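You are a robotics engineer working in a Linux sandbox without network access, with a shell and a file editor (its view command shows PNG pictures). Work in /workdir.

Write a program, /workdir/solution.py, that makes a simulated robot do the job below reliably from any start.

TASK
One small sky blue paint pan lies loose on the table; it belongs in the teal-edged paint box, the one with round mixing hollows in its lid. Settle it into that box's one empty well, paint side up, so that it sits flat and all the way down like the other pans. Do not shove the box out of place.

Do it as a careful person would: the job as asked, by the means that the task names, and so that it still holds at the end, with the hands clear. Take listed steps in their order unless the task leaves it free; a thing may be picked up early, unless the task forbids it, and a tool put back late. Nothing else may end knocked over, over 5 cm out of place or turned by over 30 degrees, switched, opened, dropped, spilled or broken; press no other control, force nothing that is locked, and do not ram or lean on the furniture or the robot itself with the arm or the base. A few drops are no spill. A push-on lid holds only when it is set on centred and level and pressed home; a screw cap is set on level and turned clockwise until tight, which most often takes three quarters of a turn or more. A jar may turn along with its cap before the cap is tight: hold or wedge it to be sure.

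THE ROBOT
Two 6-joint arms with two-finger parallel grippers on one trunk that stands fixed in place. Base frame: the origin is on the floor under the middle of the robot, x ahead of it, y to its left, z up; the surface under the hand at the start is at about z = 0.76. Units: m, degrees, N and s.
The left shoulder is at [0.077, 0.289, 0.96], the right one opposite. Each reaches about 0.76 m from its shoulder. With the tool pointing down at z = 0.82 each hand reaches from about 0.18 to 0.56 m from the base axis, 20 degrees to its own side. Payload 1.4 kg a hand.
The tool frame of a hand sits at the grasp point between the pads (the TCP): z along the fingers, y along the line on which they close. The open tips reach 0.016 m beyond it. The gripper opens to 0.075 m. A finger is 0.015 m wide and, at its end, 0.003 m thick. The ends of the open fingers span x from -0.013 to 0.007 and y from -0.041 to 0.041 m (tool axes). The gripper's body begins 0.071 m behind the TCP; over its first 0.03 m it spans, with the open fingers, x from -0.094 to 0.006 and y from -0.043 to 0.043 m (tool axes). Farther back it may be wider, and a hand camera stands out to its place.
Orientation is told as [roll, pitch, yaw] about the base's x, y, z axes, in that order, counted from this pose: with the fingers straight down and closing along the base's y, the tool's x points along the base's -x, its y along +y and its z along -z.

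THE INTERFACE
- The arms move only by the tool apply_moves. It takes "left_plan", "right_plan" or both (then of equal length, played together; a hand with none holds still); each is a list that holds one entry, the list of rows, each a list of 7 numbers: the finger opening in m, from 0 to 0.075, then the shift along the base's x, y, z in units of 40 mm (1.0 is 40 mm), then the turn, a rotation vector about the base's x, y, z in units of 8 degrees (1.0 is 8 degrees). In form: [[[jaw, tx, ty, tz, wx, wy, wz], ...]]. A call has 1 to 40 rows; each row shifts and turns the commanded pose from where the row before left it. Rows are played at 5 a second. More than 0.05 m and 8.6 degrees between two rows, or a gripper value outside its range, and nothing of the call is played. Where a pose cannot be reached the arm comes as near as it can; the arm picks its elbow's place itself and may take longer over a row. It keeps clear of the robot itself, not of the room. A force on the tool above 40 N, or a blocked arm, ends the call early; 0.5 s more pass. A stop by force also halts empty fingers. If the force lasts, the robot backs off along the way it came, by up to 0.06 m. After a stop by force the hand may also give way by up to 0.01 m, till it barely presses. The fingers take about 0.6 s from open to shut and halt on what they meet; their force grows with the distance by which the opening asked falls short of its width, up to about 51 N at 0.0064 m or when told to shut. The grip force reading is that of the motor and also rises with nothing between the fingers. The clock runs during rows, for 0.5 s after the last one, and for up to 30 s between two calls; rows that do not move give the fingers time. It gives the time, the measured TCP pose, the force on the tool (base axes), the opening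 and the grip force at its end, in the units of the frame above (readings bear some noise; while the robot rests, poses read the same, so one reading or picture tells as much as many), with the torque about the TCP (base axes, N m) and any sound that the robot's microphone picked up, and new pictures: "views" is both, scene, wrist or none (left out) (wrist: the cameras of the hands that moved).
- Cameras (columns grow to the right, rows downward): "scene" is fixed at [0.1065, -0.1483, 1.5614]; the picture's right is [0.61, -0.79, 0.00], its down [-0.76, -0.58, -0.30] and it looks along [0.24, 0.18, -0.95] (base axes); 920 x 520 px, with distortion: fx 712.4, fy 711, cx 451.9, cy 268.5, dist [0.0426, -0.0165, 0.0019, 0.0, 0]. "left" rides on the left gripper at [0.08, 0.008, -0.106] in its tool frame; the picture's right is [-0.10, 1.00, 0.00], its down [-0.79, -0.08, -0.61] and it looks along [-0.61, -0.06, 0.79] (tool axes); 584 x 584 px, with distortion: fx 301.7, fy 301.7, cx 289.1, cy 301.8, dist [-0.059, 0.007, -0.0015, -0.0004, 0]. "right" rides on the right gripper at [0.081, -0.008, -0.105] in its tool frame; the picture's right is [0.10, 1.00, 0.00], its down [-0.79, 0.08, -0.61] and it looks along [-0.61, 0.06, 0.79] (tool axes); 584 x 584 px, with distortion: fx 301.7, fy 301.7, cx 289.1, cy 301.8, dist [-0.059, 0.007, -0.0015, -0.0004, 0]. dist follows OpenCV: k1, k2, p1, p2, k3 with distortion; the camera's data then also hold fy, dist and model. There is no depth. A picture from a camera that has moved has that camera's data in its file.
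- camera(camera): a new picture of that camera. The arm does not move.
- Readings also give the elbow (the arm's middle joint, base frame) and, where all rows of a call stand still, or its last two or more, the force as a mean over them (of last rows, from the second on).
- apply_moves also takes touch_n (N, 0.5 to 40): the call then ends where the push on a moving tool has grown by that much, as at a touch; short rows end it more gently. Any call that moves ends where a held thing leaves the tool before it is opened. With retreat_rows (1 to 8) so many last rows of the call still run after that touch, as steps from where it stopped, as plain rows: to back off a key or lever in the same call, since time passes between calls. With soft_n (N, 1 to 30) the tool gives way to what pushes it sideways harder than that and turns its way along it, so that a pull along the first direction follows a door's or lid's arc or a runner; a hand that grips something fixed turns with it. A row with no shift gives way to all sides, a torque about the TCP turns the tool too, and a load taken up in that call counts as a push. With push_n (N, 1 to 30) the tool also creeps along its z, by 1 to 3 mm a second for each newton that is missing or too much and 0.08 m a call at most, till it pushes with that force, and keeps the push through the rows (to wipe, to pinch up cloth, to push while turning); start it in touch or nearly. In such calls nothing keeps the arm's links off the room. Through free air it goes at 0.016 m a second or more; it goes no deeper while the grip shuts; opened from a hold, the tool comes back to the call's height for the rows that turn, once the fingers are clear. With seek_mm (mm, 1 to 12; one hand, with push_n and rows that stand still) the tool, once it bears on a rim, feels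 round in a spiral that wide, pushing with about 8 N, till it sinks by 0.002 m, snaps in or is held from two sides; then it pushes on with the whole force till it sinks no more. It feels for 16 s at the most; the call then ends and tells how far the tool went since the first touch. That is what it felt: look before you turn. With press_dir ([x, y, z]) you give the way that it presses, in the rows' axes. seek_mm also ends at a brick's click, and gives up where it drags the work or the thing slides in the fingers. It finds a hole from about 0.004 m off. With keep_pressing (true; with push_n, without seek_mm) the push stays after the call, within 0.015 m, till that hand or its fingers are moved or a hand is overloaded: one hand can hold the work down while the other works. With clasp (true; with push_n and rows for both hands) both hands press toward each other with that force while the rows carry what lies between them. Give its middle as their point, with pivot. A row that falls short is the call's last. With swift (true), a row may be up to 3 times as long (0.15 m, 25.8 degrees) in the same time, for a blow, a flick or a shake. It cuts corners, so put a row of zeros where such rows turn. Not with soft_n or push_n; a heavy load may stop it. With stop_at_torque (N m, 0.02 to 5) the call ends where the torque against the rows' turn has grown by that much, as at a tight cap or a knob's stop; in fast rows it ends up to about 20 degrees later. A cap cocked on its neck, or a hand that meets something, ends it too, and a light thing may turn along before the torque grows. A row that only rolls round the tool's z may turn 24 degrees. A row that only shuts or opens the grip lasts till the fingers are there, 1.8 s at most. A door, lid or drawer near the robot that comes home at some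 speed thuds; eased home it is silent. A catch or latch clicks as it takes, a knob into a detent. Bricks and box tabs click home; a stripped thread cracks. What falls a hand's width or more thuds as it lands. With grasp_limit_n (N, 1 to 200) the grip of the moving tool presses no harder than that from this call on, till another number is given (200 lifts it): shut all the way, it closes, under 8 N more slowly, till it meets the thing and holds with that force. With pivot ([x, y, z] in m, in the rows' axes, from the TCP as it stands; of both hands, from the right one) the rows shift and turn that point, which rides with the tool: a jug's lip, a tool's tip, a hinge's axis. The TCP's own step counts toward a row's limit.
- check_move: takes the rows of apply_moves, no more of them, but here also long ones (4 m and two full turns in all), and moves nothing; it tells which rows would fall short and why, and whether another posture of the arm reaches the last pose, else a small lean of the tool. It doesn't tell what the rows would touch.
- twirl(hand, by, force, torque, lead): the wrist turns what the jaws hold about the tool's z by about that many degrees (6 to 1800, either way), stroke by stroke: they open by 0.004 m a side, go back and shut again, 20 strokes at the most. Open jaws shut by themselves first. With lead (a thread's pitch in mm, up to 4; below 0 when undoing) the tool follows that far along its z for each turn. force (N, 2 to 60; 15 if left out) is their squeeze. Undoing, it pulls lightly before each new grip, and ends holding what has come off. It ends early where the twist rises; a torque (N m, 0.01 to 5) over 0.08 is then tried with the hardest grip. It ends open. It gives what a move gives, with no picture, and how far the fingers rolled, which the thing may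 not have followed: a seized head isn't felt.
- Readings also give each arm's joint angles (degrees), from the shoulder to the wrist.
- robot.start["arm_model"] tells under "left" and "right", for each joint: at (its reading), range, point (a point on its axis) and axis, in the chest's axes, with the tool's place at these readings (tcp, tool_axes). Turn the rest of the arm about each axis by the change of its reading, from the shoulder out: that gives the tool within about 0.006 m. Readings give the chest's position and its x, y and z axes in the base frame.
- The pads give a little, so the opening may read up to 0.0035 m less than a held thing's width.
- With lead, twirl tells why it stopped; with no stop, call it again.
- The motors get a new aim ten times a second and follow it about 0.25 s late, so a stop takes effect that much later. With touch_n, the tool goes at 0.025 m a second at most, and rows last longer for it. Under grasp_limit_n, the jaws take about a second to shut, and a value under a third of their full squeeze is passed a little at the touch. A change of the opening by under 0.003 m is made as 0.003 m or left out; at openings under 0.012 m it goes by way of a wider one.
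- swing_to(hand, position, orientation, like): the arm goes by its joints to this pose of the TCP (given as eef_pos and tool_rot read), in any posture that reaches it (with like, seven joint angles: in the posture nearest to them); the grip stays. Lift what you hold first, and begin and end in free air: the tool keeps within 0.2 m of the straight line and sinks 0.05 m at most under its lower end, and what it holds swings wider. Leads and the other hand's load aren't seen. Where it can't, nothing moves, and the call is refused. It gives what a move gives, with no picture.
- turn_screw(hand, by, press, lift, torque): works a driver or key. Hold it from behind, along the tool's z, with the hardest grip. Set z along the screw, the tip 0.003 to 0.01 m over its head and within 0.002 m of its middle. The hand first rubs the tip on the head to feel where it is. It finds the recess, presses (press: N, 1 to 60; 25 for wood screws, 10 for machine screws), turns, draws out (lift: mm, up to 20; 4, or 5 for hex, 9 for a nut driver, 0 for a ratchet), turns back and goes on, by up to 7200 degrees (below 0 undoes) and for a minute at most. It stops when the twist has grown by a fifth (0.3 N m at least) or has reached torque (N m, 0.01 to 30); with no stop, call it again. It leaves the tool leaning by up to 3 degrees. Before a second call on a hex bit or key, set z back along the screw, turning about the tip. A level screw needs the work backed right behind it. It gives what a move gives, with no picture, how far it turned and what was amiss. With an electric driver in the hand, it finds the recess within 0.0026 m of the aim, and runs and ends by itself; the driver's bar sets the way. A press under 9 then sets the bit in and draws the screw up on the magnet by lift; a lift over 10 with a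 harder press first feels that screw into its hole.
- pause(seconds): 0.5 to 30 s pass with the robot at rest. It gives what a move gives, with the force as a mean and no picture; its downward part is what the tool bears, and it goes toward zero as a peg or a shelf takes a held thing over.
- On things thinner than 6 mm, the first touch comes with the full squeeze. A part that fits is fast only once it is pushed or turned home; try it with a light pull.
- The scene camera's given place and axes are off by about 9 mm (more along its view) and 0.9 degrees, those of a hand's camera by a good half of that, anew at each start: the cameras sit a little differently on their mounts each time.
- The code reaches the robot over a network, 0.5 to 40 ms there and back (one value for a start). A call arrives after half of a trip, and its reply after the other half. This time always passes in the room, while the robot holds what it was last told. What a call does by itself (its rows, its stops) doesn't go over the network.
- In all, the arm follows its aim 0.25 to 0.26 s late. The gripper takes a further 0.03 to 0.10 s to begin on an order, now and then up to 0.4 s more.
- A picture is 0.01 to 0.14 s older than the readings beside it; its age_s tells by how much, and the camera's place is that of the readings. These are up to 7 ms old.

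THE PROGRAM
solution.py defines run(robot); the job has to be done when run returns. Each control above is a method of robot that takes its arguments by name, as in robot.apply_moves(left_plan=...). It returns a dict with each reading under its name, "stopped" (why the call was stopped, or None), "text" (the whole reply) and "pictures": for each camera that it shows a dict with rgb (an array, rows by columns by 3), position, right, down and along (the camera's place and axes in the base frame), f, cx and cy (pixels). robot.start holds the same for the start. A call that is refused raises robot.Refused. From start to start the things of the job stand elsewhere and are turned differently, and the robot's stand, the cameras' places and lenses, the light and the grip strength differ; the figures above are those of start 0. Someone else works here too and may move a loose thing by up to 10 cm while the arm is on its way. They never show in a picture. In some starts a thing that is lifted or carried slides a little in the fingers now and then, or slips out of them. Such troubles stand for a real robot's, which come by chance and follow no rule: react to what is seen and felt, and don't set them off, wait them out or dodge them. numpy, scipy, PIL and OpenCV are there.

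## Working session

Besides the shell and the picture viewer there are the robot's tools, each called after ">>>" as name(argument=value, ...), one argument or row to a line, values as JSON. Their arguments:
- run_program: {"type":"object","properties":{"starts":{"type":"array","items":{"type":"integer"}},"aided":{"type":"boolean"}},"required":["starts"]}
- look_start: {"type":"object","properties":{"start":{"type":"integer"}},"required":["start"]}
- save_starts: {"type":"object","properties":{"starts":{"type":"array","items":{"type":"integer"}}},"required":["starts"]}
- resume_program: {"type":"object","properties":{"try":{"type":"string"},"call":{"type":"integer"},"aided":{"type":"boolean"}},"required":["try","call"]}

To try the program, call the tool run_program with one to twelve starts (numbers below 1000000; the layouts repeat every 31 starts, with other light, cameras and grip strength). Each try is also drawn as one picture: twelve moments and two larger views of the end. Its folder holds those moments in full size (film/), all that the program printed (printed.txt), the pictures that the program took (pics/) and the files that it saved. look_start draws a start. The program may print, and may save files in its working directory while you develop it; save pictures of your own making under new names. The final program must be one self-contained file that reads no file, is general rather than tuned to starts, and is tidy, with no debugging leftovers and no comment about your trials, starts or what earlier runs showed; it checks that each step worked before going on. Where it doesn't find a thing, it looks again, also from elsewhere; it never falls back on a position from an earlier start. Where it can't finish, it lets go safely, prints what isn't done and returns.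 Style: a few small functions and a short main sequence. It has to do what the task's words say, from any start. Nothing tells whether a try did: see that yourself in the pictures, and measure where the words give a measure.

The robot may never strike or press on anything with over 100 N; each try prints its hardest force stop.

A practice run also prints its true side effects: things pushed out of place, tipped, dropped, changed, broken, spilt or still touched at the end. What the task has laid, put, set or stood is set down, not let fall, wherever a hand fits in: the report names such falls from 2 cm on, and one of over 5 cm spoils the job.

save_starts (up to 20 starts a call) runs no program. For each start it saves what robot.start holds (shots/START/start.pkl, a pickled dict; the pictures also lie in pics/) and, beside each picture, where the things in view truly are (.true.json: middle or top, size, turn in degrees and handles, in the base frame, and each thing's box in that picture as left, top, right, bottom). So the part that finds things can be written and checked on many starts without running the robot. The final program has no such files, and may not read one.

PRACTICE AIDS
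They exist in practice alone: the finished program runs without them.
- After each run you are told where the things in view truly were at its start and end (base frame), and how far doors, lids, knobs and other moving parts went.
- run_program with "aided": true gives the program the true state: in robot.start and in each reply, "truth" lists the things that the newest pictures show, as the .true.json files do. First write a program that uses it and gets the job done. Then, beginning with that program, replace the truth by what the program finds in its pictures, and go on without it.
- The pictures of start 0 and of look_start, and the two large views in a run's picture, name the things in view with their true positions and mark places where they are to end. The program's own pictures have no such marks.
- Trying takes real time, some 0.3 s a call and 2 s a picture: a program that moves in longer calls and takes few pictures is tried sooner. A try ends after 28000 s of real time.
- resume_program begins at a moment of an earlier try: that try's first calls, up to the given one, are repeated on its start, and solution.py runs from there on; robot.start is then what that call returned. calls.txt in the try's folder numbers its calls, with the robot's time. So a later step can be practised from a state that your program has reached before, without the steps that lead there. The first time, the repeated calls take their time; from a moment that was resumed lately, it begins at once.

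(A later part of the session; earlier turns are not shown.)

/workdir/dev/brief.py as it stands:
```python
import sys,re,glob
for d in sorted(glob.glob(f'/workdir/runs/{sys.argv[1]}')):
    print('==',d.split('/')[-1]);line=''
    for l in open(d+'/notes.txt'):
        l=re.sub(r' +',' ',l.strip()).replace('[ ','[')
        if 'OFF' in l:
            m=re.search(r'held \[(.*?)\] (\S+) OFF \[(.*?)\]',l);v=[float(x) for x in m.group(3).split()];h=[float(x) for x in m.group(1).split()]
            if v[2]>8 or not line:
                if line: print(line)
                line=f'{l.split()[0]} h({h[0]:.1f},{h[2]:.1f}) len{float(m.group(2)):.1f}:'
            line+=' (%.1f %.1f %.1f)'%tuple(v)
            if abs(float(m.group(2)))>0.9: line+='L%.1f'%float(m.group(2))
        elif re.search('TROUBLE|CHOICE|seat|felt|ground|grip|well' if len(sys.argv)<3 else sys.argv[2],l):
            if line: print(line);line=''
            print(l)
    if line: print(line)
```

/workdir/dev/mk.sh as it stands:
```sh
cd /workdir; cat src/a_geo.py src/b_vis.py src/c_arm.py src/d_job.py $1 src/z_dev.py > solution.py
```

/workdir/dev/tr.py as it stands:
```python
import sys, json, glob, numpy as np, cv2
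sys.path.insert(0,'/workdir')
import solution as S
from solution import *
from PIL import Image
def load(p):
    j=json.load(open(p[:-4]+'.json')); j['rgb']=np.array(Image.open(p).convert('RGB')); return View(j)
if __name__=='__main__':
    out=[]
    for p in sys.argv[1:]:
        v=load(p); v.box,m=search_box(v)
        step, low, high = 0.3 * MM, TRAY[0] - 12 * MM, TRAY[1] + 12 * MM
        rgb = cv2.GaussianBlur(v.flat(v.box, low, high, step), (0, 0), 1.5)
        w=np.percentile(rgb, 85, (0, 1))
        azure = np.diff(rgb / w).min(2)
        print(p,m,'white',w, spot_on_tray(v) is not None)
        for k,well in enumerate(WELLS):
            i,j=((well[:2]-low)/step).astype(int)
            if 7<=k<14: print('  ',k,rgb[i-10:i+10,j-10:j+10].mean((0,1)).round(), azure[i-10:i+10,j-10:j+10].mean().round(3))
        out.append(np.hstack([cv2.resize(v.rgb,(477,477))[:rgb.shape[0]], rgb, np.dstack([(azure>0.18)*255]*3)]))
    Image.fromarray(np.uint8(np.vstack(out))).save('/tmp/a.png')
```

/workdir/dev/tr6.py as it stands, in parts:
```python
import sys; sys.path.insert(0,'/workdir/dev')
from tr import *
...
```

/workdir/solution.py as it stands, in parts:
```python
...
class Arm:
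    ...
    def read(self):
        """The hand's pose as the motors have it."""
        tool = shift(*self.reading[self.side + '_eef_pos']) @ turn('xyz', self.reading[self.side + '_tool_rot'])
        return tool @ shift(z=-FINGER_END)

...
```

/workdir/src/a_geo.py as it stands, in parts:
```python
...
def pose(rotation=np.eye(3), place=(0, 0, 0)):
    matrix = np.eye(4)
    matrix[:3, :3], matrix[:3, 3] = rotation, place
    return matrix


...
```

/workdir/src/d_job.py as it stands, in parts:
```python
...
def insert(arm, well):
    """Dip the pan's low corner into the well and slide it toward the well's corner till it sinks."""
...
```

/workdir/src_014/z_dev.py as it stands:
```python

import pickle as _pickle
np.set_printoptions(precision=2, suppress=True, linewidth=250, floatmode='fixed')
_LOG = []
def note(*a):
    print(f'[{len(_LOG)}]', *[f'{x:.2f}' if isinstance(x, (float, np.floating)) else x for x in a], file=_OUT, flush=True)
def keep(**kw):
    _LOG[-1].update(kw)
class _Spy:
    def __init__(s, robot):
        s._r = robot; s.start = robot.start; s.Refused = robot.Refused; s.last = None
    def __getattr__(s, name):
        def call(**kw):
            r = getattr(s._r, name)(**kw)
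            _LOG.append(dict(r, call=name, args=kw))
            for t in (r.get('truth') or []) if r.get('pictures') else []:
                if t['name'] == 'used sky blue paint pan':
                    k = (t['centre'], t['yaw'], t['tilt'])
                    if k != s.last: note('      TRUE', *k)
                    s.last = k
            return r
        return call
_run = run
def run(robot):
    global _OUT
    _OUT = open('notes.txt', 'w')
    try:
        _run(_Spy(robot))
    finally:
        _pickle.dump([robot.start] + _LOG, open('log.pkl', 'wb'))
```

>>> run_program(
  starts=[174,205,236,204,195,1003,2017,3041,40052,50077,600123],
)

```text
start 174: the program ran to its end; ended at 565 s after 231 calls; force stops 0; side effects: none; picture: runs/024_start174/film.png
truly, at the start (base frame, m): used sky blue paint pan middle [0.244, 0.153, 0.764], turned -109.0 degrees; sky blue well of the used paint box top [0.296, -0.049, 0.771], turned -90.0 degrees; used sap green paint pan middle [0.275, -0.049, 0.775], turned -90.0 degrees; used umber paint pan middle [0.275, -0.067, 0.775], turned -90.0 degrees; used sienna paint pan middle [0.275, -0.03, 0.775], turned -90.0 degrees; used indigo paint pan middle [0.296, -0.067, 0.775], turned -90.0 degrees; used olive paint pan middle [0.275, -0.086, 0.775], turned -90.0 degrees; used teal paint pan middle [0.296, -0.03, 0.775], turned -90.0 degrees; used turquoise paint pan middle [0.296, -0.086, 0.775], turned -90.0 degrees; used vermilion paint pan middle [0.316, -0.049, 0.775], turned -90.0 degrees; used magenta paint pan middle [0.316, -0.067, 0.775], turned -90.0 degrees; used rose red paint pan middle [0.316, -0.03, 0.775], turned -90.0 degrees; used sepia paint pan middle [0.275, -0.105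, 0.775], turned -90.0 degrees; used crimson paint pan middle [0.316, -0.086, 0.775], turned -90.0 degrees; used mint green paint pan middle [0.296, -0.105, 0.775], turned -90.0 degrees; used paint box middle [0.3, -0.08, 0.771], turned -90.0 degrees
truly, at the end (base frame, m): used sky blue paint pan middle [0.293, -0.05, 0.775], turned -90.0 degrees; sky blue well of the used paint box top [0.294, -0.05, 0.771], turned -89.0 degrees; eraser middle [0.3, -0.5, 0.766], turned 90.0 degrees; used black paint pan middle [0.274, -0.143, 0.775], turned -89.0 degrees; used deep green paint pan middle [0.295, -0.143, 0.775], turned -89.0 degrees; used violet paint pan middle [0.315, -0.142, 0.775], turned -89.0 degrees; used apricot paint pan middle [0.336, -0.142, 0.775], turned -89.0 degrees; used slate paint pan middle [0.274, -0.124, 0.775], turned -89.0 degrees; used cobalt paint pan middle [0.294, -0.124, 0.775], turned -89.0 degrees; used scarlet paint pan middle [0.315, -0.124, 0.775], turned -89.0 degrees; mixing saucer middle [0.475, -0.29, 0.77], turned 90.0 degrees; used coral paint pan middle [0.336, -0.124, 0.775], turned -89.0 degrees; used sepia paint pan middle [0.274, -0.106, 0.775], turned -89.0 degrees; used mint green paint pan middle [0.294, -0.105, 0.775], turned -89.0 degrees; used brick red paint pan middle [0.315, -0.105, 0.775], turned -89.0 degrees; used ochre paint pan middle [0.336, -0.105, 0.775], turned -89.0 degrees
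truly, parts that move: used paint box lid turns from 0 (shut) to 185 (open) degrees: 183.9 at the start, 183.9 to 183.9 on the way, 183.9 at the end
The pan sits flush in its well.

start 205: the program ran to its end; ended at 143 s after 68 calls; force stops 0; side effects: none; picture: runs/024_start205/film.png
truly, at the start (base frame, m): used sky blue paint pan middle [0.244, 0.153, 0.764], turned -109.0 degrees; sky blue well of the used paint box top [0.296, -0.049, 0.771], turned -90.0 degrees; used sap green paint pan middle [0.275, -0.049, 0.775], turned -90.0 degrees; used sienna paint pan middle [0.275, -0.03, 0.775], turned -90.0 degrees; used umber paint pan middle [0.275, -0.067, 0.775], turned -90.0 degrees; used teal paint pan middle [0.296, -0.03, 0.775], turned -90.0 degrees; used indigo paint pan middle [0.296, -0.067, 0.775], turned -90.0 degrees; used olive paint pan middle [0.275, -0.086, 0.775], turned -90.0 degrees; used vermilion paint pan middle [0.316, -0.049, 0.775], turned -90.0 degrees; used rose red paint pan middle [0.316, -0.03, 0.775], turned -90.0 degrees; used turquoise paint pan middle [0.296, -0.086, 0.775], turned -90.0 degrees; used magenta paint pan middle [0.316, -0.067, 0.775], turned -90.0 degrees; used sepia paint pan middle [0.275, -0.105, 0.775], turned -90.0 degrees; used crimson paint pan middle [0.316, -0.086, 0.775], turned -90.0 degrees; used mint green paint pan middle [0.296, -0.105, 0.775], turned -90.0 degrees; used paint box middle [0.3, -0.08, 0.771], turned -90.0 degrees
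truly, at the end (base frame, m): used sky blue paint pan middle [0.295, -0.049, 0.775], turned -89.0 degrees; sky blue well of the used paint box top [0.295, -0.049, 0.771], turned -90.0 degrees; eraser middle [0.3, -0.5, 0.766], turned 90.0 degrees; used black paint pan middle [0.275, -0.142, 0.775], turned -90.0 degrees; used deep green paint pan middle [0.295, -0.142, 0.775], turned -90.0 degrees; used violet paint pan middle [0.316, -0.142, 0.775], turned -90.0 degrees; used apricot paint pan middle [0.337, -0.142, 0.775], turned -90.0 degrees; used slate paint pan middle [0.275, -0.123, 0.775], turned -90.0 degrees; used cobalt paint pan middle [0.295, -0.123, 0.775], turned -90.0 degrees; used scarlet paint pan middle [0.316, -0.123, 0.775], turned -90.0 degrees; mixing saucer middle [0.475, -0.29, 0.77], turned 90.0 degrees; used coral paint pan middle [0.337, -0.123, 0.775], turned -90.0 degrees; used sepia paint pan middle [0.275, -0.105, 0.775], turned -90.0 degrees; used mint green paint pan middle [0.295, -0.105, 0.775], turned -90.0 degrees; used brick red paint pan middle [0.316, -0.105, 0.775], turned -90.0 degrees; used ochre paint pan middle [0.337, -0.105, 0.775], turned -90.0 degrees
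truly, parts that move: used paint box lid turns from 0 (shut) to 185 (open) degrees: 183.9 at the start, 183.9 to 183.9 on the way, 183.9 at the end
The pan sits flush in its well.

start 236: the program ran to its end; ended at 130 s after 61 calls; force stops 0; side effects: none; picture: runs/024_start236/film.png
truly, at the start (base frame, m): used sky blue paint pan middle [0.244, 0.153, 0.764], turned -109.0 degrees; sky blue well of the used paint box top [0.296, -0.049, 0.771], turned -90.0 degrees; used umber paint pan middle [0.275, -0.067, 0.775], turned -90.0 degrees; used sap green paint pan middle [0.275, -0.049, 0.775], turned -90.0 degrees; used olive paint pan middle [0.275, -0.086, 0.775], turned -90.0 degrees; used sienna paint pan middle [0.275, -0.03, 0.775], turned -90.0 degrees; used indigo paint pan middle [0.296, -0.067, 0.775], turned -90.0 degrees; used turquoise paint pan middle [0.296, -0.086, 0.775], turned -90.0 degrees; used teal paint pan middle [0.296, -0.03, 0.775], turned -90.0 degrees; used sepia paint pan middle [0.275, -0.105, 0.775], turned -90.0 degrees; used magenta paint pan middle [0.316, -0.067, 0.775], turned -90.0 degrees; used vermilion paint pan middle [0.316, -0.049, 0.775], turned -90.0 degrees; used mint green paint pan middle [0.296, -0.105, 0.775], turned -90.0 degrees; used crimson paint pan middle [0.316, -0.086, 0.775], turned -90.0 degrees; used rose red paint pan middle [0.316, -0.03, 0.775], turned -90.0 degrees; used paint box middle [0.3, -0.08, 0.771], turned -90.0 degrees
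truly, at the end (base frame, m): used sky blue paint pan middle [0.294, -0.05, 0.775], turned -89.0 degrees; sky blue well of the used paint box top [0.294, -0.05, 0.771], turned -90.0 degrees; eraser middle [0.3, -0.5, 0.766], turned 90.0 degrees; used black paint pan middle [0.274, -0.143, 0.775], turned -90.0 degrees; used deep green paint pan middle [0.295, -0.142, 0.775], turned -90.0 degrees; used violet paint pan middle [0.316, -0.142, 0.775], turned -90.0 degrees; used apricot paint pan middle [0.336, -0.142, 0.775], turned -90.0 degrees; used slate paint pan middle [0.274, -0.124, 0.775], turned -90.0 degrees; used cobalt paint pan middle [0.295, -0.124, 0.775], turned -90.0 degrees; used scarlet paint pan middle [0.315, -0.124, 0.775], turned -90.0 degrees; mixing saucer middle [0.475, -0.29, 0.77], turned 90.0 degrees; used coral paint pan middle [0.336, -0.124, 0.775], turned -90.0 degrees; used sepia paint pan middle [0.274, -0.105, 0.775], turned -90.0 degrees; used mint green paint pan middle [0.295, -0.105, 0.775], turned -90.0 degrees; used brick red paint pan middle [0.315, -0.105, 0.775], turned -90.0 degrees; used ochre paint pan middle [0.336, -0.105, 0.775], turned -90.0 degrees
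truly, parts that move: used paint box lid turns from 0 (shut) to 185 (open) degrees: 183.9 at the start, 183.9 to 183.9 on the way, 183.9 at the end
The pan sits flush in its well.

start 204: the program ran to its end; ended at 227 s after 93 calls; force stops 0; side effects: none; picture: runs/024_start204/film.png
truly, at the start (base frame, m): used sky blue paint pan middle [0.476, 0.145, 0.764], turned -38.0 degrees; sky blue well of the used paint box top [0.296, -0.049, 0.771], turned -90.0 degrees; used umber paint pan middle [0.275, -0.068, 0.775], turned -90.0 degrees; used sap green paint pan middle [0.275, -0.049, 0.775], turned -90.0 degrees; used olive paint pan middle [0.275, -0.086, 0.775], turned -90.0 degrees; used indigo paint pan middle [0.296, -0.068, 0.775], turned -90.0 degrees; used turquoise paint pan middle [0.296, -0.086, 0.775], turned -90.0 degrees; used sienna paint pan middle [0.275, -0.03, 0.775], turned -90.0 degrees; used sepia paint pan middle [0.275, -0.105, 0.775], turned -90.0 degrees; used teal paint pan middle [0.296, -0.03, 0.775], turned -90.0 degrees; used magenta paint pan middle [0.316, -0.068, 0.775], turned -90.0 degrees; used mint green paint pan middle [0.296, -0.105, 0.775], turned -90.0 degrees; used vermilion paint pan middle [0.316, -0.049, 0.775], turned -90.0 degrees; used crimson paint pan middle [0.316, -0.086, 0.775], turned -90.0 degrees; used slate paint pan middle [0.275, -0.123, 0.775], turned -90.0 degrees; used paint box middle [0.3, -0.08, 0.771], turned -90.0 degrees
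truly, at the end (base frame, m): used sky blue paint pan middle [0.295, -0.049, 0.775], turned 89.0 degrees; sky blue well of the used paint box top [0.295, -0.049, 0.771], turned -90.0 degrees; eraser middle [0.3, -0.5, 0.766], turned 90.0 degrees; used black paint pan middle [0.275, -0.142, 0.775], turned -90.0 degrees; used deep green paint pan middle [0.295, -0.142, 0.775], turned -90.0 degrees; used violet paint pan middle [0.316, -0.142, 0.775], turned -90.0 degrees; used apricot paint pan middle [0.337, -0.142, 0.775], turned -90.0 degrees; used slate paint pan middle [0.275, -0.123, 0.775], turned -90.0 degrees; used cobalt paint pan middle [0.295, -0.123, 0.775], turned -90.0 degrees; used scarlet paint pan middle [0.316, -0.123, 0.775], turned -90.0 degrees; used coral paint pan middle [0.337, -0.123, 0.775], turned -90.0 degrees; mixing saucer middle [0.475, -0.29, 0.77], turned 90.0 degrees; used sepia paint pan middle [0.275, -0.105, 0.775], turned -90.0 degrees; used mint green paint pan middle [0.295, -0.105, 0.775], turned -90.0 degrees; used brick red paint pan middle [0.316, -0.105, 0.775], turned -90.0 degrees; used ochre paint pan middle [0.337, -0.105, 0.775], turned -90.0 degrees
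truly, parts that move: used paint box lid turns from 0 (shut) to 185 (open) degrees: 183.9 at the start, 183.9 to 183.9 on the way, 183.9 at the end
The pan sits flush in its well.

start 195: the program ran to its end; ended at 393 s after 163 calls; force stops 0; side effects: none; picture: runs/024_start195/film.png
truly, at the start (base frame, m): used sky blue paint pan middle [0.476, 0.165, 0.764], turned -29.0 degrees; sky blue well of the used paint box top [0.296, -0.049, 0.771], turned -90.0 degrees; used brick red paint pan middle [0.316, -0.105, 0.775], turned -90.0 degrees; used crimson paint pan middle [0.316, -0.086, 0.775], turned -90.0 degrees; used ochre paint pan middle [0.337, -0.105, 0.775], turned -90.0 degrees; used scarlet paint pan middle [0.316, -0.123, 0.775], turned -90.0 degrees; used mint green paint pan middle [0.296, -0.105, 0.775], turned -90.0 degrees; used orange paint pan middle [0.337, -0.086, 0.775], turned -90.0 degrees; used turquoise paint pan middle [0.296, -0.086, 0.775], turned -90.0 degrees; used coral paint pan middle [0.337, -0.123, 0.775], turned -90.0 degrees; used cobalt paint pan middle [0.296, -0.123, 0.775], turned -90.0 degrees; used magenta paint pan middle [0.316, -0.068, 0.775], turned -90.0 degrees; used violet paint pan middle [0.316, -0.142, 0.775], turned -90.0 degrees; used lemon yellow paint pan middle [0.337, -0.068, 0.775], turned -90.0 degrees; used indigo paint pan middle [0.296, -0.068, 0.775], turned -90.0 degrees; used sepia paint pan middle [0.275, -0.105, 0.775], turned -90.0 degrees
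truly, at the end (base frame, m): used sky blue paint pan middle [0.295, -0.049, 0.775], turned 91.0 degrees; sky blue well of the used paint box top [0.295, -0.049, 0.771], turned -90.0 degrees; used black paint pan middle [0.274, -0.142, 0.775], turned -90.0 degrees; used deep green paint pan middle [0.295, -0.142, 0.775], turned -90.0 degrees; eraser middle [0.3, -0.5, 0.766], turned 90.0 degrees; used violet paint pan middle [0.316, -0.142, 0.775], turned -90.0 degrees; used apricot paint pan middle [0.336, -0.142, 0.775], turned -90.0 degrees; used slate paint pan middle [0.274, -0.123, 0.775], turned -90.0 degrees; used cobalt paint pan middle [0.295, -0.123, 0.775], turned -90.0 degrees; used scarlet paint pan middle [0.316, -0.123, 0.775], turned -90.0 degrees; used coral paint pan middle [0.336, -0.123, 0.775], turned -90.0 degrees; mixing saucer middle [0.475, -0.29, 0.77], turned 90.0 degrees; used sepia paint pan middle [0.274, -0.105, 0.775], turned -90.0 degrees; used mint green paint pan middle [0.295, -0.105, 0.775], turned -90.0 degrees; used brick red paint pan middle [0.316, -0.105, 0.775], turned -90.0 degrees; used ochre paint pan middle [0.336, -0.105, 0.775], turned -90.0 degrees
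truly, parts that move: used paint box lid turns from 0 (shut) to 185 (open) degrees: 183.9 at the start, 183.9 to 183.9 on the way, 183.9 at the end
The pan sits flush in its well.

start 1003: the program ran to its end; ended at 160 s after 79 calls; force stops 0; side effects: none; picture: runs/024_start1003/film.png
truly, at the start (base frame, m): used sky blue paint pan middle [0.339, 0.156, 0.764], turned 177.0 degrees; sky blue well of the used paint box top [0.296, -0.049, 0.771], turned -90.0 degrees; used umber paint pan middle [0.275, -0.067, 0.775], turned -90.0 degrees; used olive paint pan middle [0.275, -0.086, 0.775], turned -90.0 degrees; used sap green paint pan middle [0.275, -0.049, 0.775], turned -90.0 degrees; used indigo paint pan middle [0.296, -0.067, 0.775], turned -90.0 degrees; used turquoise paint pan middle [0.296, -0.086, 0.775], turned -90.0 degrees; used sepia paint pan middle [0.275, -0.105, 0.775], turned -90.0 degrees; used mint green paint pan middle [0.296, -0.105, 0.775], turned -90.0 degrees; used sienna paint pan middle [0.275, -0.03, 0.775], turned -90.0 degrees; used slate paint pan middle [0.275, -0.123, 0.775], turned -90.0 degrees; used magenta paint pan middle [0.316, -0.067, 0.775], turned -90.0 degrees; used crimson paint pan middle [0.316, -0.086, 0.775], turned -90.0 degrees; used teal paint pan middle [0.296, -0.03, 0.775], turned -90.0 degrees; used vermilion paint pan middle [0.316, -0.049, 0.775], turned -90.0 degrees; used cobalt paint pan middle [0.296, -0.123, 0.775], turned -90.0 degrees
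truly, at the end (base frame, m): used sky blue paint pan middle [0.295, -0.049, 0.775], turned 92.0 degrees; sky blue well of the used paint box top [0.295, -0.049, 0.771], turned -90.0 degrees; eraser middle [0.3, -0.5, 0.766], turned 90.0 degrees; used black paint pan middle [0.275, -0.142, 0.775], turned -90.0 degrees; used deep green paint pan middle [0.295, -0.142, 0.775], turned -90.0 degrees; used violet paint pan middle [0.316, -0.142, 0.775], turned -90.0 degrees; used apricot paint pan middle [0.337, -0.142, 0.775], turned -90.0 degrees; used slate paint pan middle [0.275, -0.123, 0.775], turned -90.0 degrees; used cobalt paint pan middle [0.295, -0.123, 0.775], turned -90.0 degrees; used scarlet paint pan middle [0.316, -0.123, 0.775], turned -90.0 degrees; mixing saucer middle [0.475, -0.29, 0.77], turned 90.0 degrees; used coral paint pan middle [0.337, -0.123, 0.775], turned -90.0 degrees; used sepia paint pan middle [0.275, -0.105, 0.775], turned -90.0 degrees; used mint green paint pan middle [0.295, -0.105, 0.775], turned -90.0 degrees; used brick red paint pan middle [0.316, -0.105, 0.775], turned -90.0 degrees; used ochre paint pan middle [0.337, -0.105, 0.775], turned -90.0 degrees
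truly, parts that move: used paint box lid turns from 0 (shut) to 185 (open) degrees: 183.9 at the start, 183.9 to 183.9 on the way, 183.9 at the end
The pan sits flush in its well.

start 2017: the program ran to its end; ended at 129 s after 59 calls; force stops 0; side effects: none; picture: runs/024_start2017/film.png
truly, at the start (base frame, m): used sky blue paint pan middle [0.436, -0.034, 0.764], turned 9.0 degrees; sky blue well of the used paint box top [0.346, -0.099, 0.771], turned -90.0 degrees; used deep green paint pan middle [0.346, -0.192, 0.775], turned -90.0 degrees; used black paint pan middle [0.325, -0.192, 0.775], turned -90.0 degrees; used violet paint pan middle [0.366, -0.192, 0.775], turned -90.0 degrees; used cobalt paint pan middle [0.346, -0.173, 0.775], turned -90.0 degrees; used slate paint pan middle [0.325, -0.173, 0.775], turned -90.0 degrees; used scarlet paint pan middle [0.366, -0.173, 0.775], turned -90.0 degrees; used apricot paint pan middle [0.387, -0.192, 0.775], turned -90.0 degrees; used mint green paint pan middle [0.346, -0.155, 0.775], turned -90.0 degrees; used sepia paint pan middle [0.325, -0.155, 0.775], turned -90.0 degrees; used brick red paint pan middle [0.366, -0.155, 0.775], turned -90.0 degrees; used coral paint pan middle [0.387, -0.173, 0.775], turned -90.0 degrees; used turquoise paint pan middle [0.346, -0.136, 0.775], turned -90.0 degrees; used ochre paint pan middle [0.387, -0.155, 0.775], turned -90.0 degrees; used olive paint pan middle [0.325, -0.136, 0.775], turned -90.0 degrees
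truly, at the end (base frame, m): used sky blue paint pan middle [0.346, -0.099, 0.775], turned -90.0 degrees; sky blue well of the used paint box top [0.345, -0.099, 0.771], turned -90.0 degrees; used black paint pan middle [0.325, -0.192, 0.775], turned -90.0 degrees; used deep green paint pan middle [0.345, -0.192, 0.775], turned -90.0 degrees; used slate paint pan middle [0.325, -0.174, 0.775], turned -90.0 degrees; used violet paint pan middle [0.366, -0.192, 0.775], turned -90.0 degrees; used cobalt paint pan middle [0.345, -0.174, 0.775], turned -90.0 degrees; used apricot paint pan middle [0.387, -0.192, 0.775], turned -90.0 degrees; used sepia paint pan middle [0.325, -0.155, 0.775], turned -90.0 degrees; used scarlet paint pan middle [0.366, -0.174, 0.775], turned -90.0 degrees; used mint green paint pan middle [0.345, -0.155, 0.775], turned -90.0 degrees; used coral paint pan middle [0.387, -0.174, 0.775], turned -90.0 degrees; used brick red paint pan middle [0.366, -0.155, 0.775], turned -90.0 degrees; used olive paint pan middle [0.325, -0.137, 0.775], turned -90.0 degrees; used turquoise paint pan middle [0.345, -0.137, 0.775], turned -90.0 degrees; used ochre paint pan middle [0.387, -0.155, 0.775], turned -90.0 degrees
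truly, parts that move: used paint box lid turns from 0 (shut) to 185 (open) degrees: 183.9 at the start, 183.9 to 183.9 on the way, 183.9 at the end
The pan sits flush in its well.

start 3041: the program ran to its end; ended at 229 s after 98 calls; force stops 0; side effects: none; picture: runs/024_start3041/film.png
truly, at the start (base frame, m): used sky blue paint pan middle [0.432, 0.098, 0.764], turned 92.0 degrees; sky blue well of the used paint box top [0.296, -0.049, 0.771], turned -90.0 degrees; used deep green paint pan middle [0.296, -0.142, 0.775], turned -90.0 degrees; used violet paint pan middle [0.316, -0.142, 0.775], turned -90.0 degrees; used cobalt paint pan middle [0.296, -0.123, 0.775], turned -90.0 degrees; used scarlet paint pan middle [0.316, -0.123, 0.775], turned -90.0 degrees; used black paint pan middle [0.275, -0.142, 0.775], turned -90.0 degrees; used apricot paint pan middle [0.337, -0.142, 0.775], turned -90.0 degrees; used slate paint pan middle [0.275, -0.123, 0.775], turned -90.0 degrees; used mint green paint pan middle [0.296, -0.105, 0.775], turned -90.0 degrees; used brick red paint pan middle [0.316, -0.105, 0.775], turned -90.0 degrees; used coral paint pan middle [0.337, -0.123, 0.775], turned -90.0 degrees; used sepia paint pan middle [0.275, -0.105, 0.775], turned -90.0 degrees; used ochre paint pan middle [0.337, -0.105, 0.775], turned -90.0 degrees; used turquoise paint pan middle [0.296, -0.086, 0.775], turned -90.0 degrees; used crimson paint pan middle [0.316, -0.086, 0.775], turned -90.0 degrees
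truly, at the end (base frame, m): used sky blue paint pan middle [0.295, -0.048, 0.775], turned 90.0 degrees; sky blue well of the used paint box top [0.295, -0.049, 0.771], turned -90.0 degrees; used black paint pan middle [0.275, -0.142, 0.775], turned -90.0 degrees; eraser middle [0.3, -0.5, 0.766], turned 90.0 degrees; used deep green paint pan middle [0.295, -0.142, 0.775], turned -90.0 degrees; used violet paint pan middle [0.316, -0.142, 0.775], turned -90.0 degrees; used apricot paint pan middle [0.337, -0.142, 0.775], turned -90.0 degrees; used slate paint pan middle [0.275, -0.123, 0.775], turned -90.0 degrees; used cobalt paint pan middle [0.295, -0.123, 0.775], turned -90.0 degrees; used scarlet paint pan middle [0.316, -0.123, 0.775], turned -90.0 degrees; used coral paint pan middle [0.337, -0.123, 0.775], turned -90.0 degrees; mixing saucer middle [0.475, -0.29, 0.77], turned 90.0 degrees; used sepia paint pan middle [0.275, -0.105, 0.775], turned -90.0 degrees; used mint green paint pan middle [0.295, -0.105, 0.775], turned -90.0 degrees; used brick red paint pan middle [0.316, -0.105, 0.775], turned -90.0 degrees; used ochre paint pan middle [0.337, -0.105, 0.775], turned -90.0 degrees
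truly, parts that move: used paint box lid turns from 0 (shut) to 185 (open) degrees: 183.9 at the start, 183.9 to 183.9 on the way, 183.9 at the end
The pan sits flush in its well.

start 40052: the program ran to its end; ended at 130 s after 64 calls; force stops 0; side effects: none; picture: runs/024_start40052/film.png
truly, at the start (base frame, m): used sky blue paint pan middle [0.366, -0.015, 0.764], turned -172.0 degrees; sky blue well of the used paint box top [0.346, -0.099, 0.771], turned -90.0 degrees; used deep green paint pan middle [0.346, -0.192, 0.775], turned -90.0 degrees; used violet paint pan middle [0.366, -0.192, 0.775], turned -90.0 degrees; used cobalt paint pan middle [0.346, -0.173, 0.775], turned -90.0 degrees; used scarlet paint pan middle [0.366, -0.173, 0.775], turned -90.0 degrees; used black paint pan middle [0.325, -0.192, 0.775], turned -90.0 degrees; used slate paint pan middle [0.325, -0.173, 0.775], turned -90.0 degrees; used apricot paint pan middle [0.387, -0.192, 0.775], turned -90.0 degrees; used mint green paint pan middle [0.346, -0.155, 0.775], turned -90.0 degrees; used coral paint pan middle [0.387, -0.173, 0.775], turned -90.0 degrees; used brick red paint pan middle [0.366, -0.155, 0.775], turned -90.0 degrees; used sepia paint pan middle [0.325, -0.155, 0.775], turned -90.0 degrees; used ochre paint pan middle [0.387, -0.155, 0.775], turned -90.0 degrees; used turquoise paint pan middle [0.346, -0.136, 0.775], turned -90.0 degrees; used crimson paint pan middle [0.366, -0.136, 0.775], turned -90.0 degrees
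truly, at the end (base frame, m): used sky blue paint pan middle [0.344, -0.099, 0.775], turned 90.0 degrees; sky blue well of the used paint box top [0.345, -0.099, 0.771], turned -90.0 degrees; used black paint pan middle [0.325, -0.192, 0.775], turned -90.0 degrees; used deep green paint pan middle [0.345, -0.192, 0.775], turned -90.0 degrees; used slate paint pan middle [0.324, -0.174, 0.775], turned -90.0 degrees; used violet paint pan middle [0.366, -0.192, 0.775], turned -90.0 degrees; used cobalt paint pan middle [0.345, -0.174, 0.775], turned -90.0 degrees; used apricot paint pan middle [0.387, -0.192, 0.775], turned -90.0 degrees; used sepia paint pan middle [0.324, -0.155, 0.775], turned -90.0 degrees; used scarlet paint pan middle [0.366, -0.174, 0.775], turned -90.0 degrees; used mint green paint pan middle [0.345, -0.155, 0.775], turned -90.0 degrees; used coral paint pan middle [0.387, -0.174, 0.775], turned -90.0 degrees; used brick red paint pan middle [0.366, -0.155, 0.775], turned -90.0 degrees; used olive paint pan middle [0.324, -0.137, 0.775], turned -90.0 degrees; used turquoise paint pan middle [0.345, -0.137, 0.775], turned -90.0 degrees; used ochre paint pan middle [0.386, -0.155, 0.775], turned -90.0 degrees
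truly, parts that move: used paint box lid turns from 0 (shut) to 185 (open) degrees: 183.9 at the start, 183.9 to 183.9 on the way, 183.9 at the end
The pan sits flush in its well.

start 50077: the program ran to its end; ended at 134 s after 61 calls; force stops 0; side effects: none; picture: runs/024_start50077/film.png
truly, at the start (base frame, m): used sky blue paint pan middle [0.264, -0.065, 0.764], turned -31.0 degrees; sky blue well of the used paint box top [0.296, -0.149, 0.771], turned -90.0 degrees; used apricot paint pan middle [0.337, -0.242, 0.775], turned -90.0 degrees; used violet paint pan middle [0.316, -0.242, 0.775], turned -90.0 degrees; used deep green paint pan middle [0.296, -0.242, 0.775], turned -90.0 degrees; used coral paint pan middle [0.337, -0.223, 0.775], turned -90.0 degrees; used scarlet paint pan middle [0.316, -0.223, 0.775], turned -90.0 degrees; used black paint pan middle [0.275, -0.242, 0.775], turned -90.0 degrees; used cobalt paint pan middle [0.296, -0.223, 0.775], turned -90.0 degrees; used ochre paint pan middle [0.337, -0.205, 0.775], turned -90.0 degrees; used slate paint pan middle [0.275, -0.223, 0.775], turned -90.0 degrees; used brick red paint pan middle [0.316, -0.205, 0.775], turned -90.0 degrees; used mint green paint pan middle [0.296, -0.205, 0.775], turned -90.0 degrees; used sepia paint pan middle [0.275, -0.205, 0.775], turned -90.0 degrees; used orange paint pan middle [0.337, -0.186, 0.775], turned -90.0 degrees; used crimson paint pan middle [0.316, -0.186, 0.775], turned -90.0 degrees
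truly, at the end (base frame, m): used sky blue paint pan middle [0.294, -0.15, 0.775], turned -89.0 degrees; sky blue well of the used paint box top [0.294, -0.15, 0.771], turned -90.0 degrees; used black paint pan middle [0.274, -0.243, 0.775], turned -90.0 degrees; used deep green paint pan middle [0.295, -0.243, 0.775], turned -90.0 degrees; used violet paint pan middle [0.316, -0.243, 0.775], turned -90.0 degrees; used slate paint pan middle [0.274, -0.224, 0.775], turned -90.0 degrees; used cobalt paint pan middle [0.295, -0.224, 0.775], turned -90.0 degrees; used apricot paint pan middle [0.336, -0.242, 0.775], turned -90.0 degrees; used scarlet paint pan middle [0.315, -0.224, 0.775], turned -90.0 degrees; used sepia paint pan middle [0.274, -0.206, 0.775], turned -90.0 degrees; used coral paint pan middle [0.336, -0.224, 0.775], turned -90.0 degrees; used mint green paint pan middle [0.295, -0.206, 0.775], turned -90.0 degrees; used brick red paint pan middle [0.315, -0.205, 0.775], turned -90.0 degrees; used olive paint pan middle [0.274, -0.187, 0.775], turned -90.0 degrees; used ochre paint pan middle [0.336, -0.205, 0.775], turned -90.0 degrees; used turquoise paint pan middle [0.294, -0.187, 0.775], turned -90.0 degrees
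truly, parts that move: used paint box lid turns from 0 (shut) to 185 (open) degrees: 183.9 at the start, 183.9 to 183.9 on the way, 183.9 at the end
The pan sits flush in its well.

start 600123: the program ran to its end; ended at 232 s after 99 calls; force stops 0; side effects: none; picture: runs/024_start600123/film.png
truly, at the start (base frame, m): used sky blue paint pan middle [0.479, 0.116, 0.764], turned -10.0 degrees; sky blue well of the used paint box top [0.296, -0.099, 0.771], turned -90.0 degrees; used mint green paint pan middle [0.296, -0.155, 0.775], turned -90.0 degrees; used turquoise paint pan middle [0.296, -0.136, 0.775], turned -90.0 degrees; used brick red paint pan middle [0.316, -0.155, 0.775], turned -90.0 degrees; used crimson paint pan middle [0.316, -0.136, 0.775], turned -90.0 degrees; used cobalt paint pan middle [0.296, -0.173, 0.775], turned -90.0 degrees; used sepia paint pan middle [0.275, -0.155, 0.775], turned -90.0 degrees; used scarlet paint pan middle [0.316, -0.173, 0.775], turned -90.0 degrees; used olive paint pan middle [0.275, -0.136, 0.775], turned -90.0 degrees; used indigo paint pan middle [0.296, -0.118, 0.775], turned -90.0 degrees; used slate paint pan middle [0.275, -0.173, 0.775], turned -90.0 degrees; used magenta paint pan middle [0.316, -0.118, 0.775], turned -90.0 degrees; used ochre paint pan middle [0.337, -0.155, 0.775], turned -90.0 degrees; used orange paint pan middle [0.337, -0.136, 0.775], turned -90.0 degrees; used umber paint pan middle [0.275, -0.118, 0.775], turned -90.0 degrees
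truly, at the end (base frame, m): used sky blue paint pan middle [0.295, -0.099, 0.775], turned 89.0 degrees; sky blue well of the used paint box top [0.295, -0.099, 0.771], turned -90.0 degrees; used black paint pan middle [0.275, -0.192, 0.775], turned -90.0 degrees; used deep green paint pan middle [0.295, -0.192, 0.775], turned -90.0 degrees; used violet paint pan middle [0.316, -0.192, 0.775], turned -90.0 degrees; used apricot paint pan middle [0.337, -0.192, 0.775], turned -90.0 degrees; used slate paint pan middle [0.275, -0.174, 0.775], turned -90.0 degrees; used cobalt paint pan middle [0.295, -0.174, 0.775], turned -90.0 degrees; used scarlet paint pan middle [0.316, -0.174, 0.775], turned -90.0 degrees; used coral paint pan middle [0.337, -0.174, 0.775], turned -90.0 degrees; used sepia paint pan middle [0.275, -0.155, 0.775], turned -90.0 degrees; used mint green paint pan middle [0.295, -0.155, 0.775], turned -90.0 degrees; used brick red paint pan middle [0.316, -0.155, 0.775], turned -90.0 degrees; used ochre paint pan middle [0.337, -0.155, 0.775], turned -90.0 degrees; used olive paint pan middle [0.275, -0.137, 0.775], turned -90.0 degrees; used turquoise paint pan middle [0.295, -0.137, 0.775], turned -90.0 degrees
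truly, parts that move: used paint box lid turns from 0 (shut) to 185 (open) degrees: 183.9 at the start, 183.9 to 183.9 on the way, 183.9 at the end
The pan sits flush in its well.
```

```bash
cd /workdir && cp solution.py dev/solution_v2.py && bash dev/mk.sh && python3 -c "import ast;ast.parse(open('solution.py').read())"
```

```text
(no output)
```

>>> run_program(
  starts=[174,195],
  aided=true,
)

```text
start 174: the program ran to its end; ended at 136 s after 63 calls; force stops 0; side effects: none; picture: runs/025_start174/film.png
truly, at the start (base frame, m): used sky blue paint pan middle [0.244, 0.153, 0.764], turned -109.0 degrees; sky blue well of the used paint box top [0.296, -0.049, 0.771], turned -90.0 degrees; used sap green paint pan middle [0.275, -0.049, 0.775], turned -90.0 degrees; used umber paint pan middle [0.275, -0.067, 0.775], turned -90.0 degrees; used sienna paint pan middle [0.275, -0.03, 0.775], turned -90.0 degrees; used indigo paint pan middle [0.296, -0.067, 0.775], turned -90.0 degrees; used olive paint pan middle [0.275, -0.086, 0.775], turned -90.0 degrees; used teal paint pan middle [0.296, -0.03, 0.775], turned -90.0 degrees; used turquoise paint pan middle [0.296, -0.086, 0.775], turned -90.0 degrees; used vermilion paint pan middle [0.316, -0.049, 0.775], turned -90.0 degrees; used magenta paint pan middle [0.316, -0.067, 0.775], turned -90.0 degrees; used rose red paint pan middle [0.316, -0.03, 0.775], turned -90.0 degrees; used sepia paint pan middle [0.275, -0.105, 0.775], turned -90.0 degrees; used crimson paint pan middle [0.316, -0.086, 0.775], turned -90.0 degrees; used mint green paint pan middle [0.296, -0.105, 0.775], turned -90.0 degrees; used paint box middle [0.3, -0.08, 0.771], turned -90.0 degrees
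truly, at the end (base frame, m): used sky blue paint pan middle [0.295, -0.05, 0.775], turned -90.0 degrees; sky blue well of the used paint box top [0.295, -0.049, 0.771], turned -90.0 degrees; eraser middle [0.3, -0.5, 0.766], turned 90.0 degrees; used black paint pan middle [0.275, -0.142, 0.775], turned -90.0 degrees; used deep green paint pan middle [0.295, -0.142, 0.775], turned -90.0 degrees; used violet paint pan middle [0.316, -0.142, 0.775], turned -90.0 degrees; used apricot paint pan middle [0.337, -0.142, 0.775], turned -90.0 degrees; used slate paint pan middle [0.275, -0.124, 0.775], turned -90.0 degrees; used cobalt paint pan middle [0.295, -0.124, 0.775], turned -90.0 degrees; used scarlet paint pan middle [0.316, -0.123, 0.775], turned -90.0 degrees; mixing saucer middle [0.475, -0.29, 0.77], turned 90.0 degrees; used coral paint pan middle [0.337, -0.123, 0.775], turned -90.0 degrees; used sepia paint pan middle [0.275, -0.105, 0.775], turned -90.0 degrees; used mint green paint pan middle [0.295, -0.105, 0.775], turned -90.0 degrees; used brick red paint pan middle [0.316, -0.105, 0.775], turned -90.0 degrees; used ochre paint pan middle [0.337, -0.105, 0.775], turned -90.0 degrees
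truly, parts that move: used paint box lid turns from 0 (shut) to 185 (open) degrees: 183.9 at the start, 183.9 to 183.9 on the way, 183.9 at the end
The pan sits flush in its well.

start 195: the program ran to its end; ended at 216 s after 93 calls; force stops 0; side effects: none; picture: runs/025_start195/film.png
truly, at the start (base frame, m): used sky blue paint pan middle [0.476, 0.165, 0.764], turned -29.0 degrees; sky blue well of the used paint box top [0.296, -0.049, 0.771], turned -90.0 degrees; used brick red paint pan middle [0.316, -0.105, 0.775], turned -90.0 degrees; used crimson paint pan middle [0.316, -0.086, 0.775], turned -90.0 degrees; used ochre paint pan middle [0.337, -0.105, 0.775], turned -90.0 degrees; used scarlet paint pan middle [0.316, -0.123, 0.775], turned -90.0 degrees; used mint green paint pan middle [0.296, -0.105, 0.775], turned -90.0 degrees; used orange paint pan middle [0.337, -0.086, 0.775], turned -90.0 degrees; used turquoise paint pan middle [0.296, -0.086, 0.775], turned -90.0 degrees; used coral paint pan middle [0.337, -0.123, 0.775], turned -90.0 degrees; used cobalt paint pan middle [0.296, -0.123, 0.775], turned -90.0 degrees; used magenta paint pan middle [0.316, -0.068, 0.775], turned -90.0 degrees; used violet paint pan middle [0.316, -0.142, 0.775], turned -90.0 degrees; used lemon yellow paint pan middle [0.337, -0.068, 0.775], turned -90.0 degrees; used indigo paint pan middle [0.296, -0.068, 0.775], turned -90.0 degrees; used sepia paint pan middle [0.275, -0.105, 0.775], turned -90.0 degrees
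truly, at the end (base frame, m): used sky blue paint pan middle [0.294, -0.05, 0.775], turned 89.0 degrees; sky blue well of the used paint box top [0.294, -0.05, 0.771], turned -89.0 degrees; used black paint pan middle [0.274, -0.143, 0.775], turned -90.0 degrees; eraser middle [0.3, -0.5, 0.766], turned 90.0 degrees; used deep green paint pan middle [0.295, -0.143, 0.775], turned -90.0 degrees; used violet paint pan middle [0.316, -0.143, 0.775], turned -90.0 degrees; used apricot paint pan middle [0.336, -0.143, 0.775], turned -89.0 degrees; used slate paint pan middle [0.274, -0.125, 0.775], turned -90.0 degrees; used cobalt paint pan middle [0.295, -0.124, 0.775], turned -89.0 degrees; used scarlet paint pan middle [0.316, -0.124, 0.775], turned -90.0 degrees; used coral paint pan middle [0.336, -0.124, 0.775], turned -90.0 degrees; mixing saucer middle [0.475, -0.29, 0.77], turned 90.0 degrees; used sepia paint pan middle [0.274, -0.106, 0.775], turned -89.0 degrees; used mint green paint pan middle [0.295, -0.106, 0.775], turned -90.0 degrees; used brick red paint pan middle [0.315, -0.106, 0.775], turned -90.0 degrees; used ochre paint pan middle [0.336, -0.106, 0.775], turned -90.0 degrees
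truly, parts that move: used paint box lid turns from 0 (shut) to 185 (open) degrees: 183.9 at the start, 183.9 to 183.9 on the way, 183.9 at the end
The pan sits flush in its well.
```

```bash
cd /workdir && cp dev/solution_v2.py solution.py; python3 dev/brief.py '025*' 'TROUBLE|CHOICE|felt|ground|well|\] held' | cut -c1-260
```

```text
== 025_start174
[9] well 12 2.60
[11] well 12 3.35
[18] CHOICE right right 1.3 left 0.6
[27] ground error -3.70
[29] held [-0.01 0.22 4.80] [-0.11 -0.03 -0.05] [0.00 0.00 0.00]
[32] h(-1.5,4.8) len-0.6: (-2.8 -0.6 9.5) (2.2 1.3 4.5) (1.2 0.9 3.4) (1.6 1.4 -0.3) (1.6 1.4 -0.3) (0.1 -0.1 -1.4) (0.2 -0.4 -2.5)
[58] felt [0.23 0.97 -0.92]
== 025_start195
[9] well 12 3.11
[11] well 12 3.36
[15] CHOICE left right 43.3 left 2.0
[29] ground error -1.75
[34] held [-0.16 0.14 4.00] [0.32 -0.26 179.99] [0.00 0.00 0.00]
[47] CHOICE right right 0.1 left 0.1
[56] ground error -2.62
[59] held [0.50 -0.10 4.70] [0.22 -0.16 -0.05] [0.00 0.00 0.00]
[62] h(1.1,4.7) len-1.0: (-3.8 3.6 12.8)L-1.0 (0.5 1.0 5.4)L-0.9 (1.5 1.3 -0.3)L-0.9 (1.4 1.3 -0.3) (1.1 1.0 -0.3)L-0.9 (0.1 -0.5 -1.5)L-0.9 (0.1 -0.3 -2.1)L-0.9
[88] felt [0.64 0.35 -0.64]
```

```bash
cd /workdir && cat > dev/seq.py <<'E'
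import sys; sys.path.insert(0,'/workdir/dev')
from tr import *
d=sys.argv[1]; first=int(sys.argv[2]); tiles=[]
for p in sorted(glob.glob(d+'/pics/*.png')):
    if 'scene' in p or int(p.split('/')[-1][:3])<first: continue
    v=load(p)
    if v.pose[2,3]>0.955: continue
    t=cv2.resize(np.uint8(v.rgb[225:345,235:355]),(180,180),interpolation=cv2.INTER_CUBIC)
    cv2.putText(t,p.split('/')[-1][:5]+' %d'%(v.pose[2,3]*1000),(2,14),0,0.5,(255,0,0),2); tiles.append(t)
n=9
while len(tiles)%n: tiles.append(tiles[0]*0)
Image.fromarray(np.vstack([np.hstack(tiles[i:i+n]) for i in range(0,len(tiles),n)])).save(sys.argv[3])
E
python3 dev/seq.py runs/024_start174 20 /tmp/a.png; python3 dev/seq.py runs/024_start195 30 /tmp/b.png
```

```text
(no output)
```

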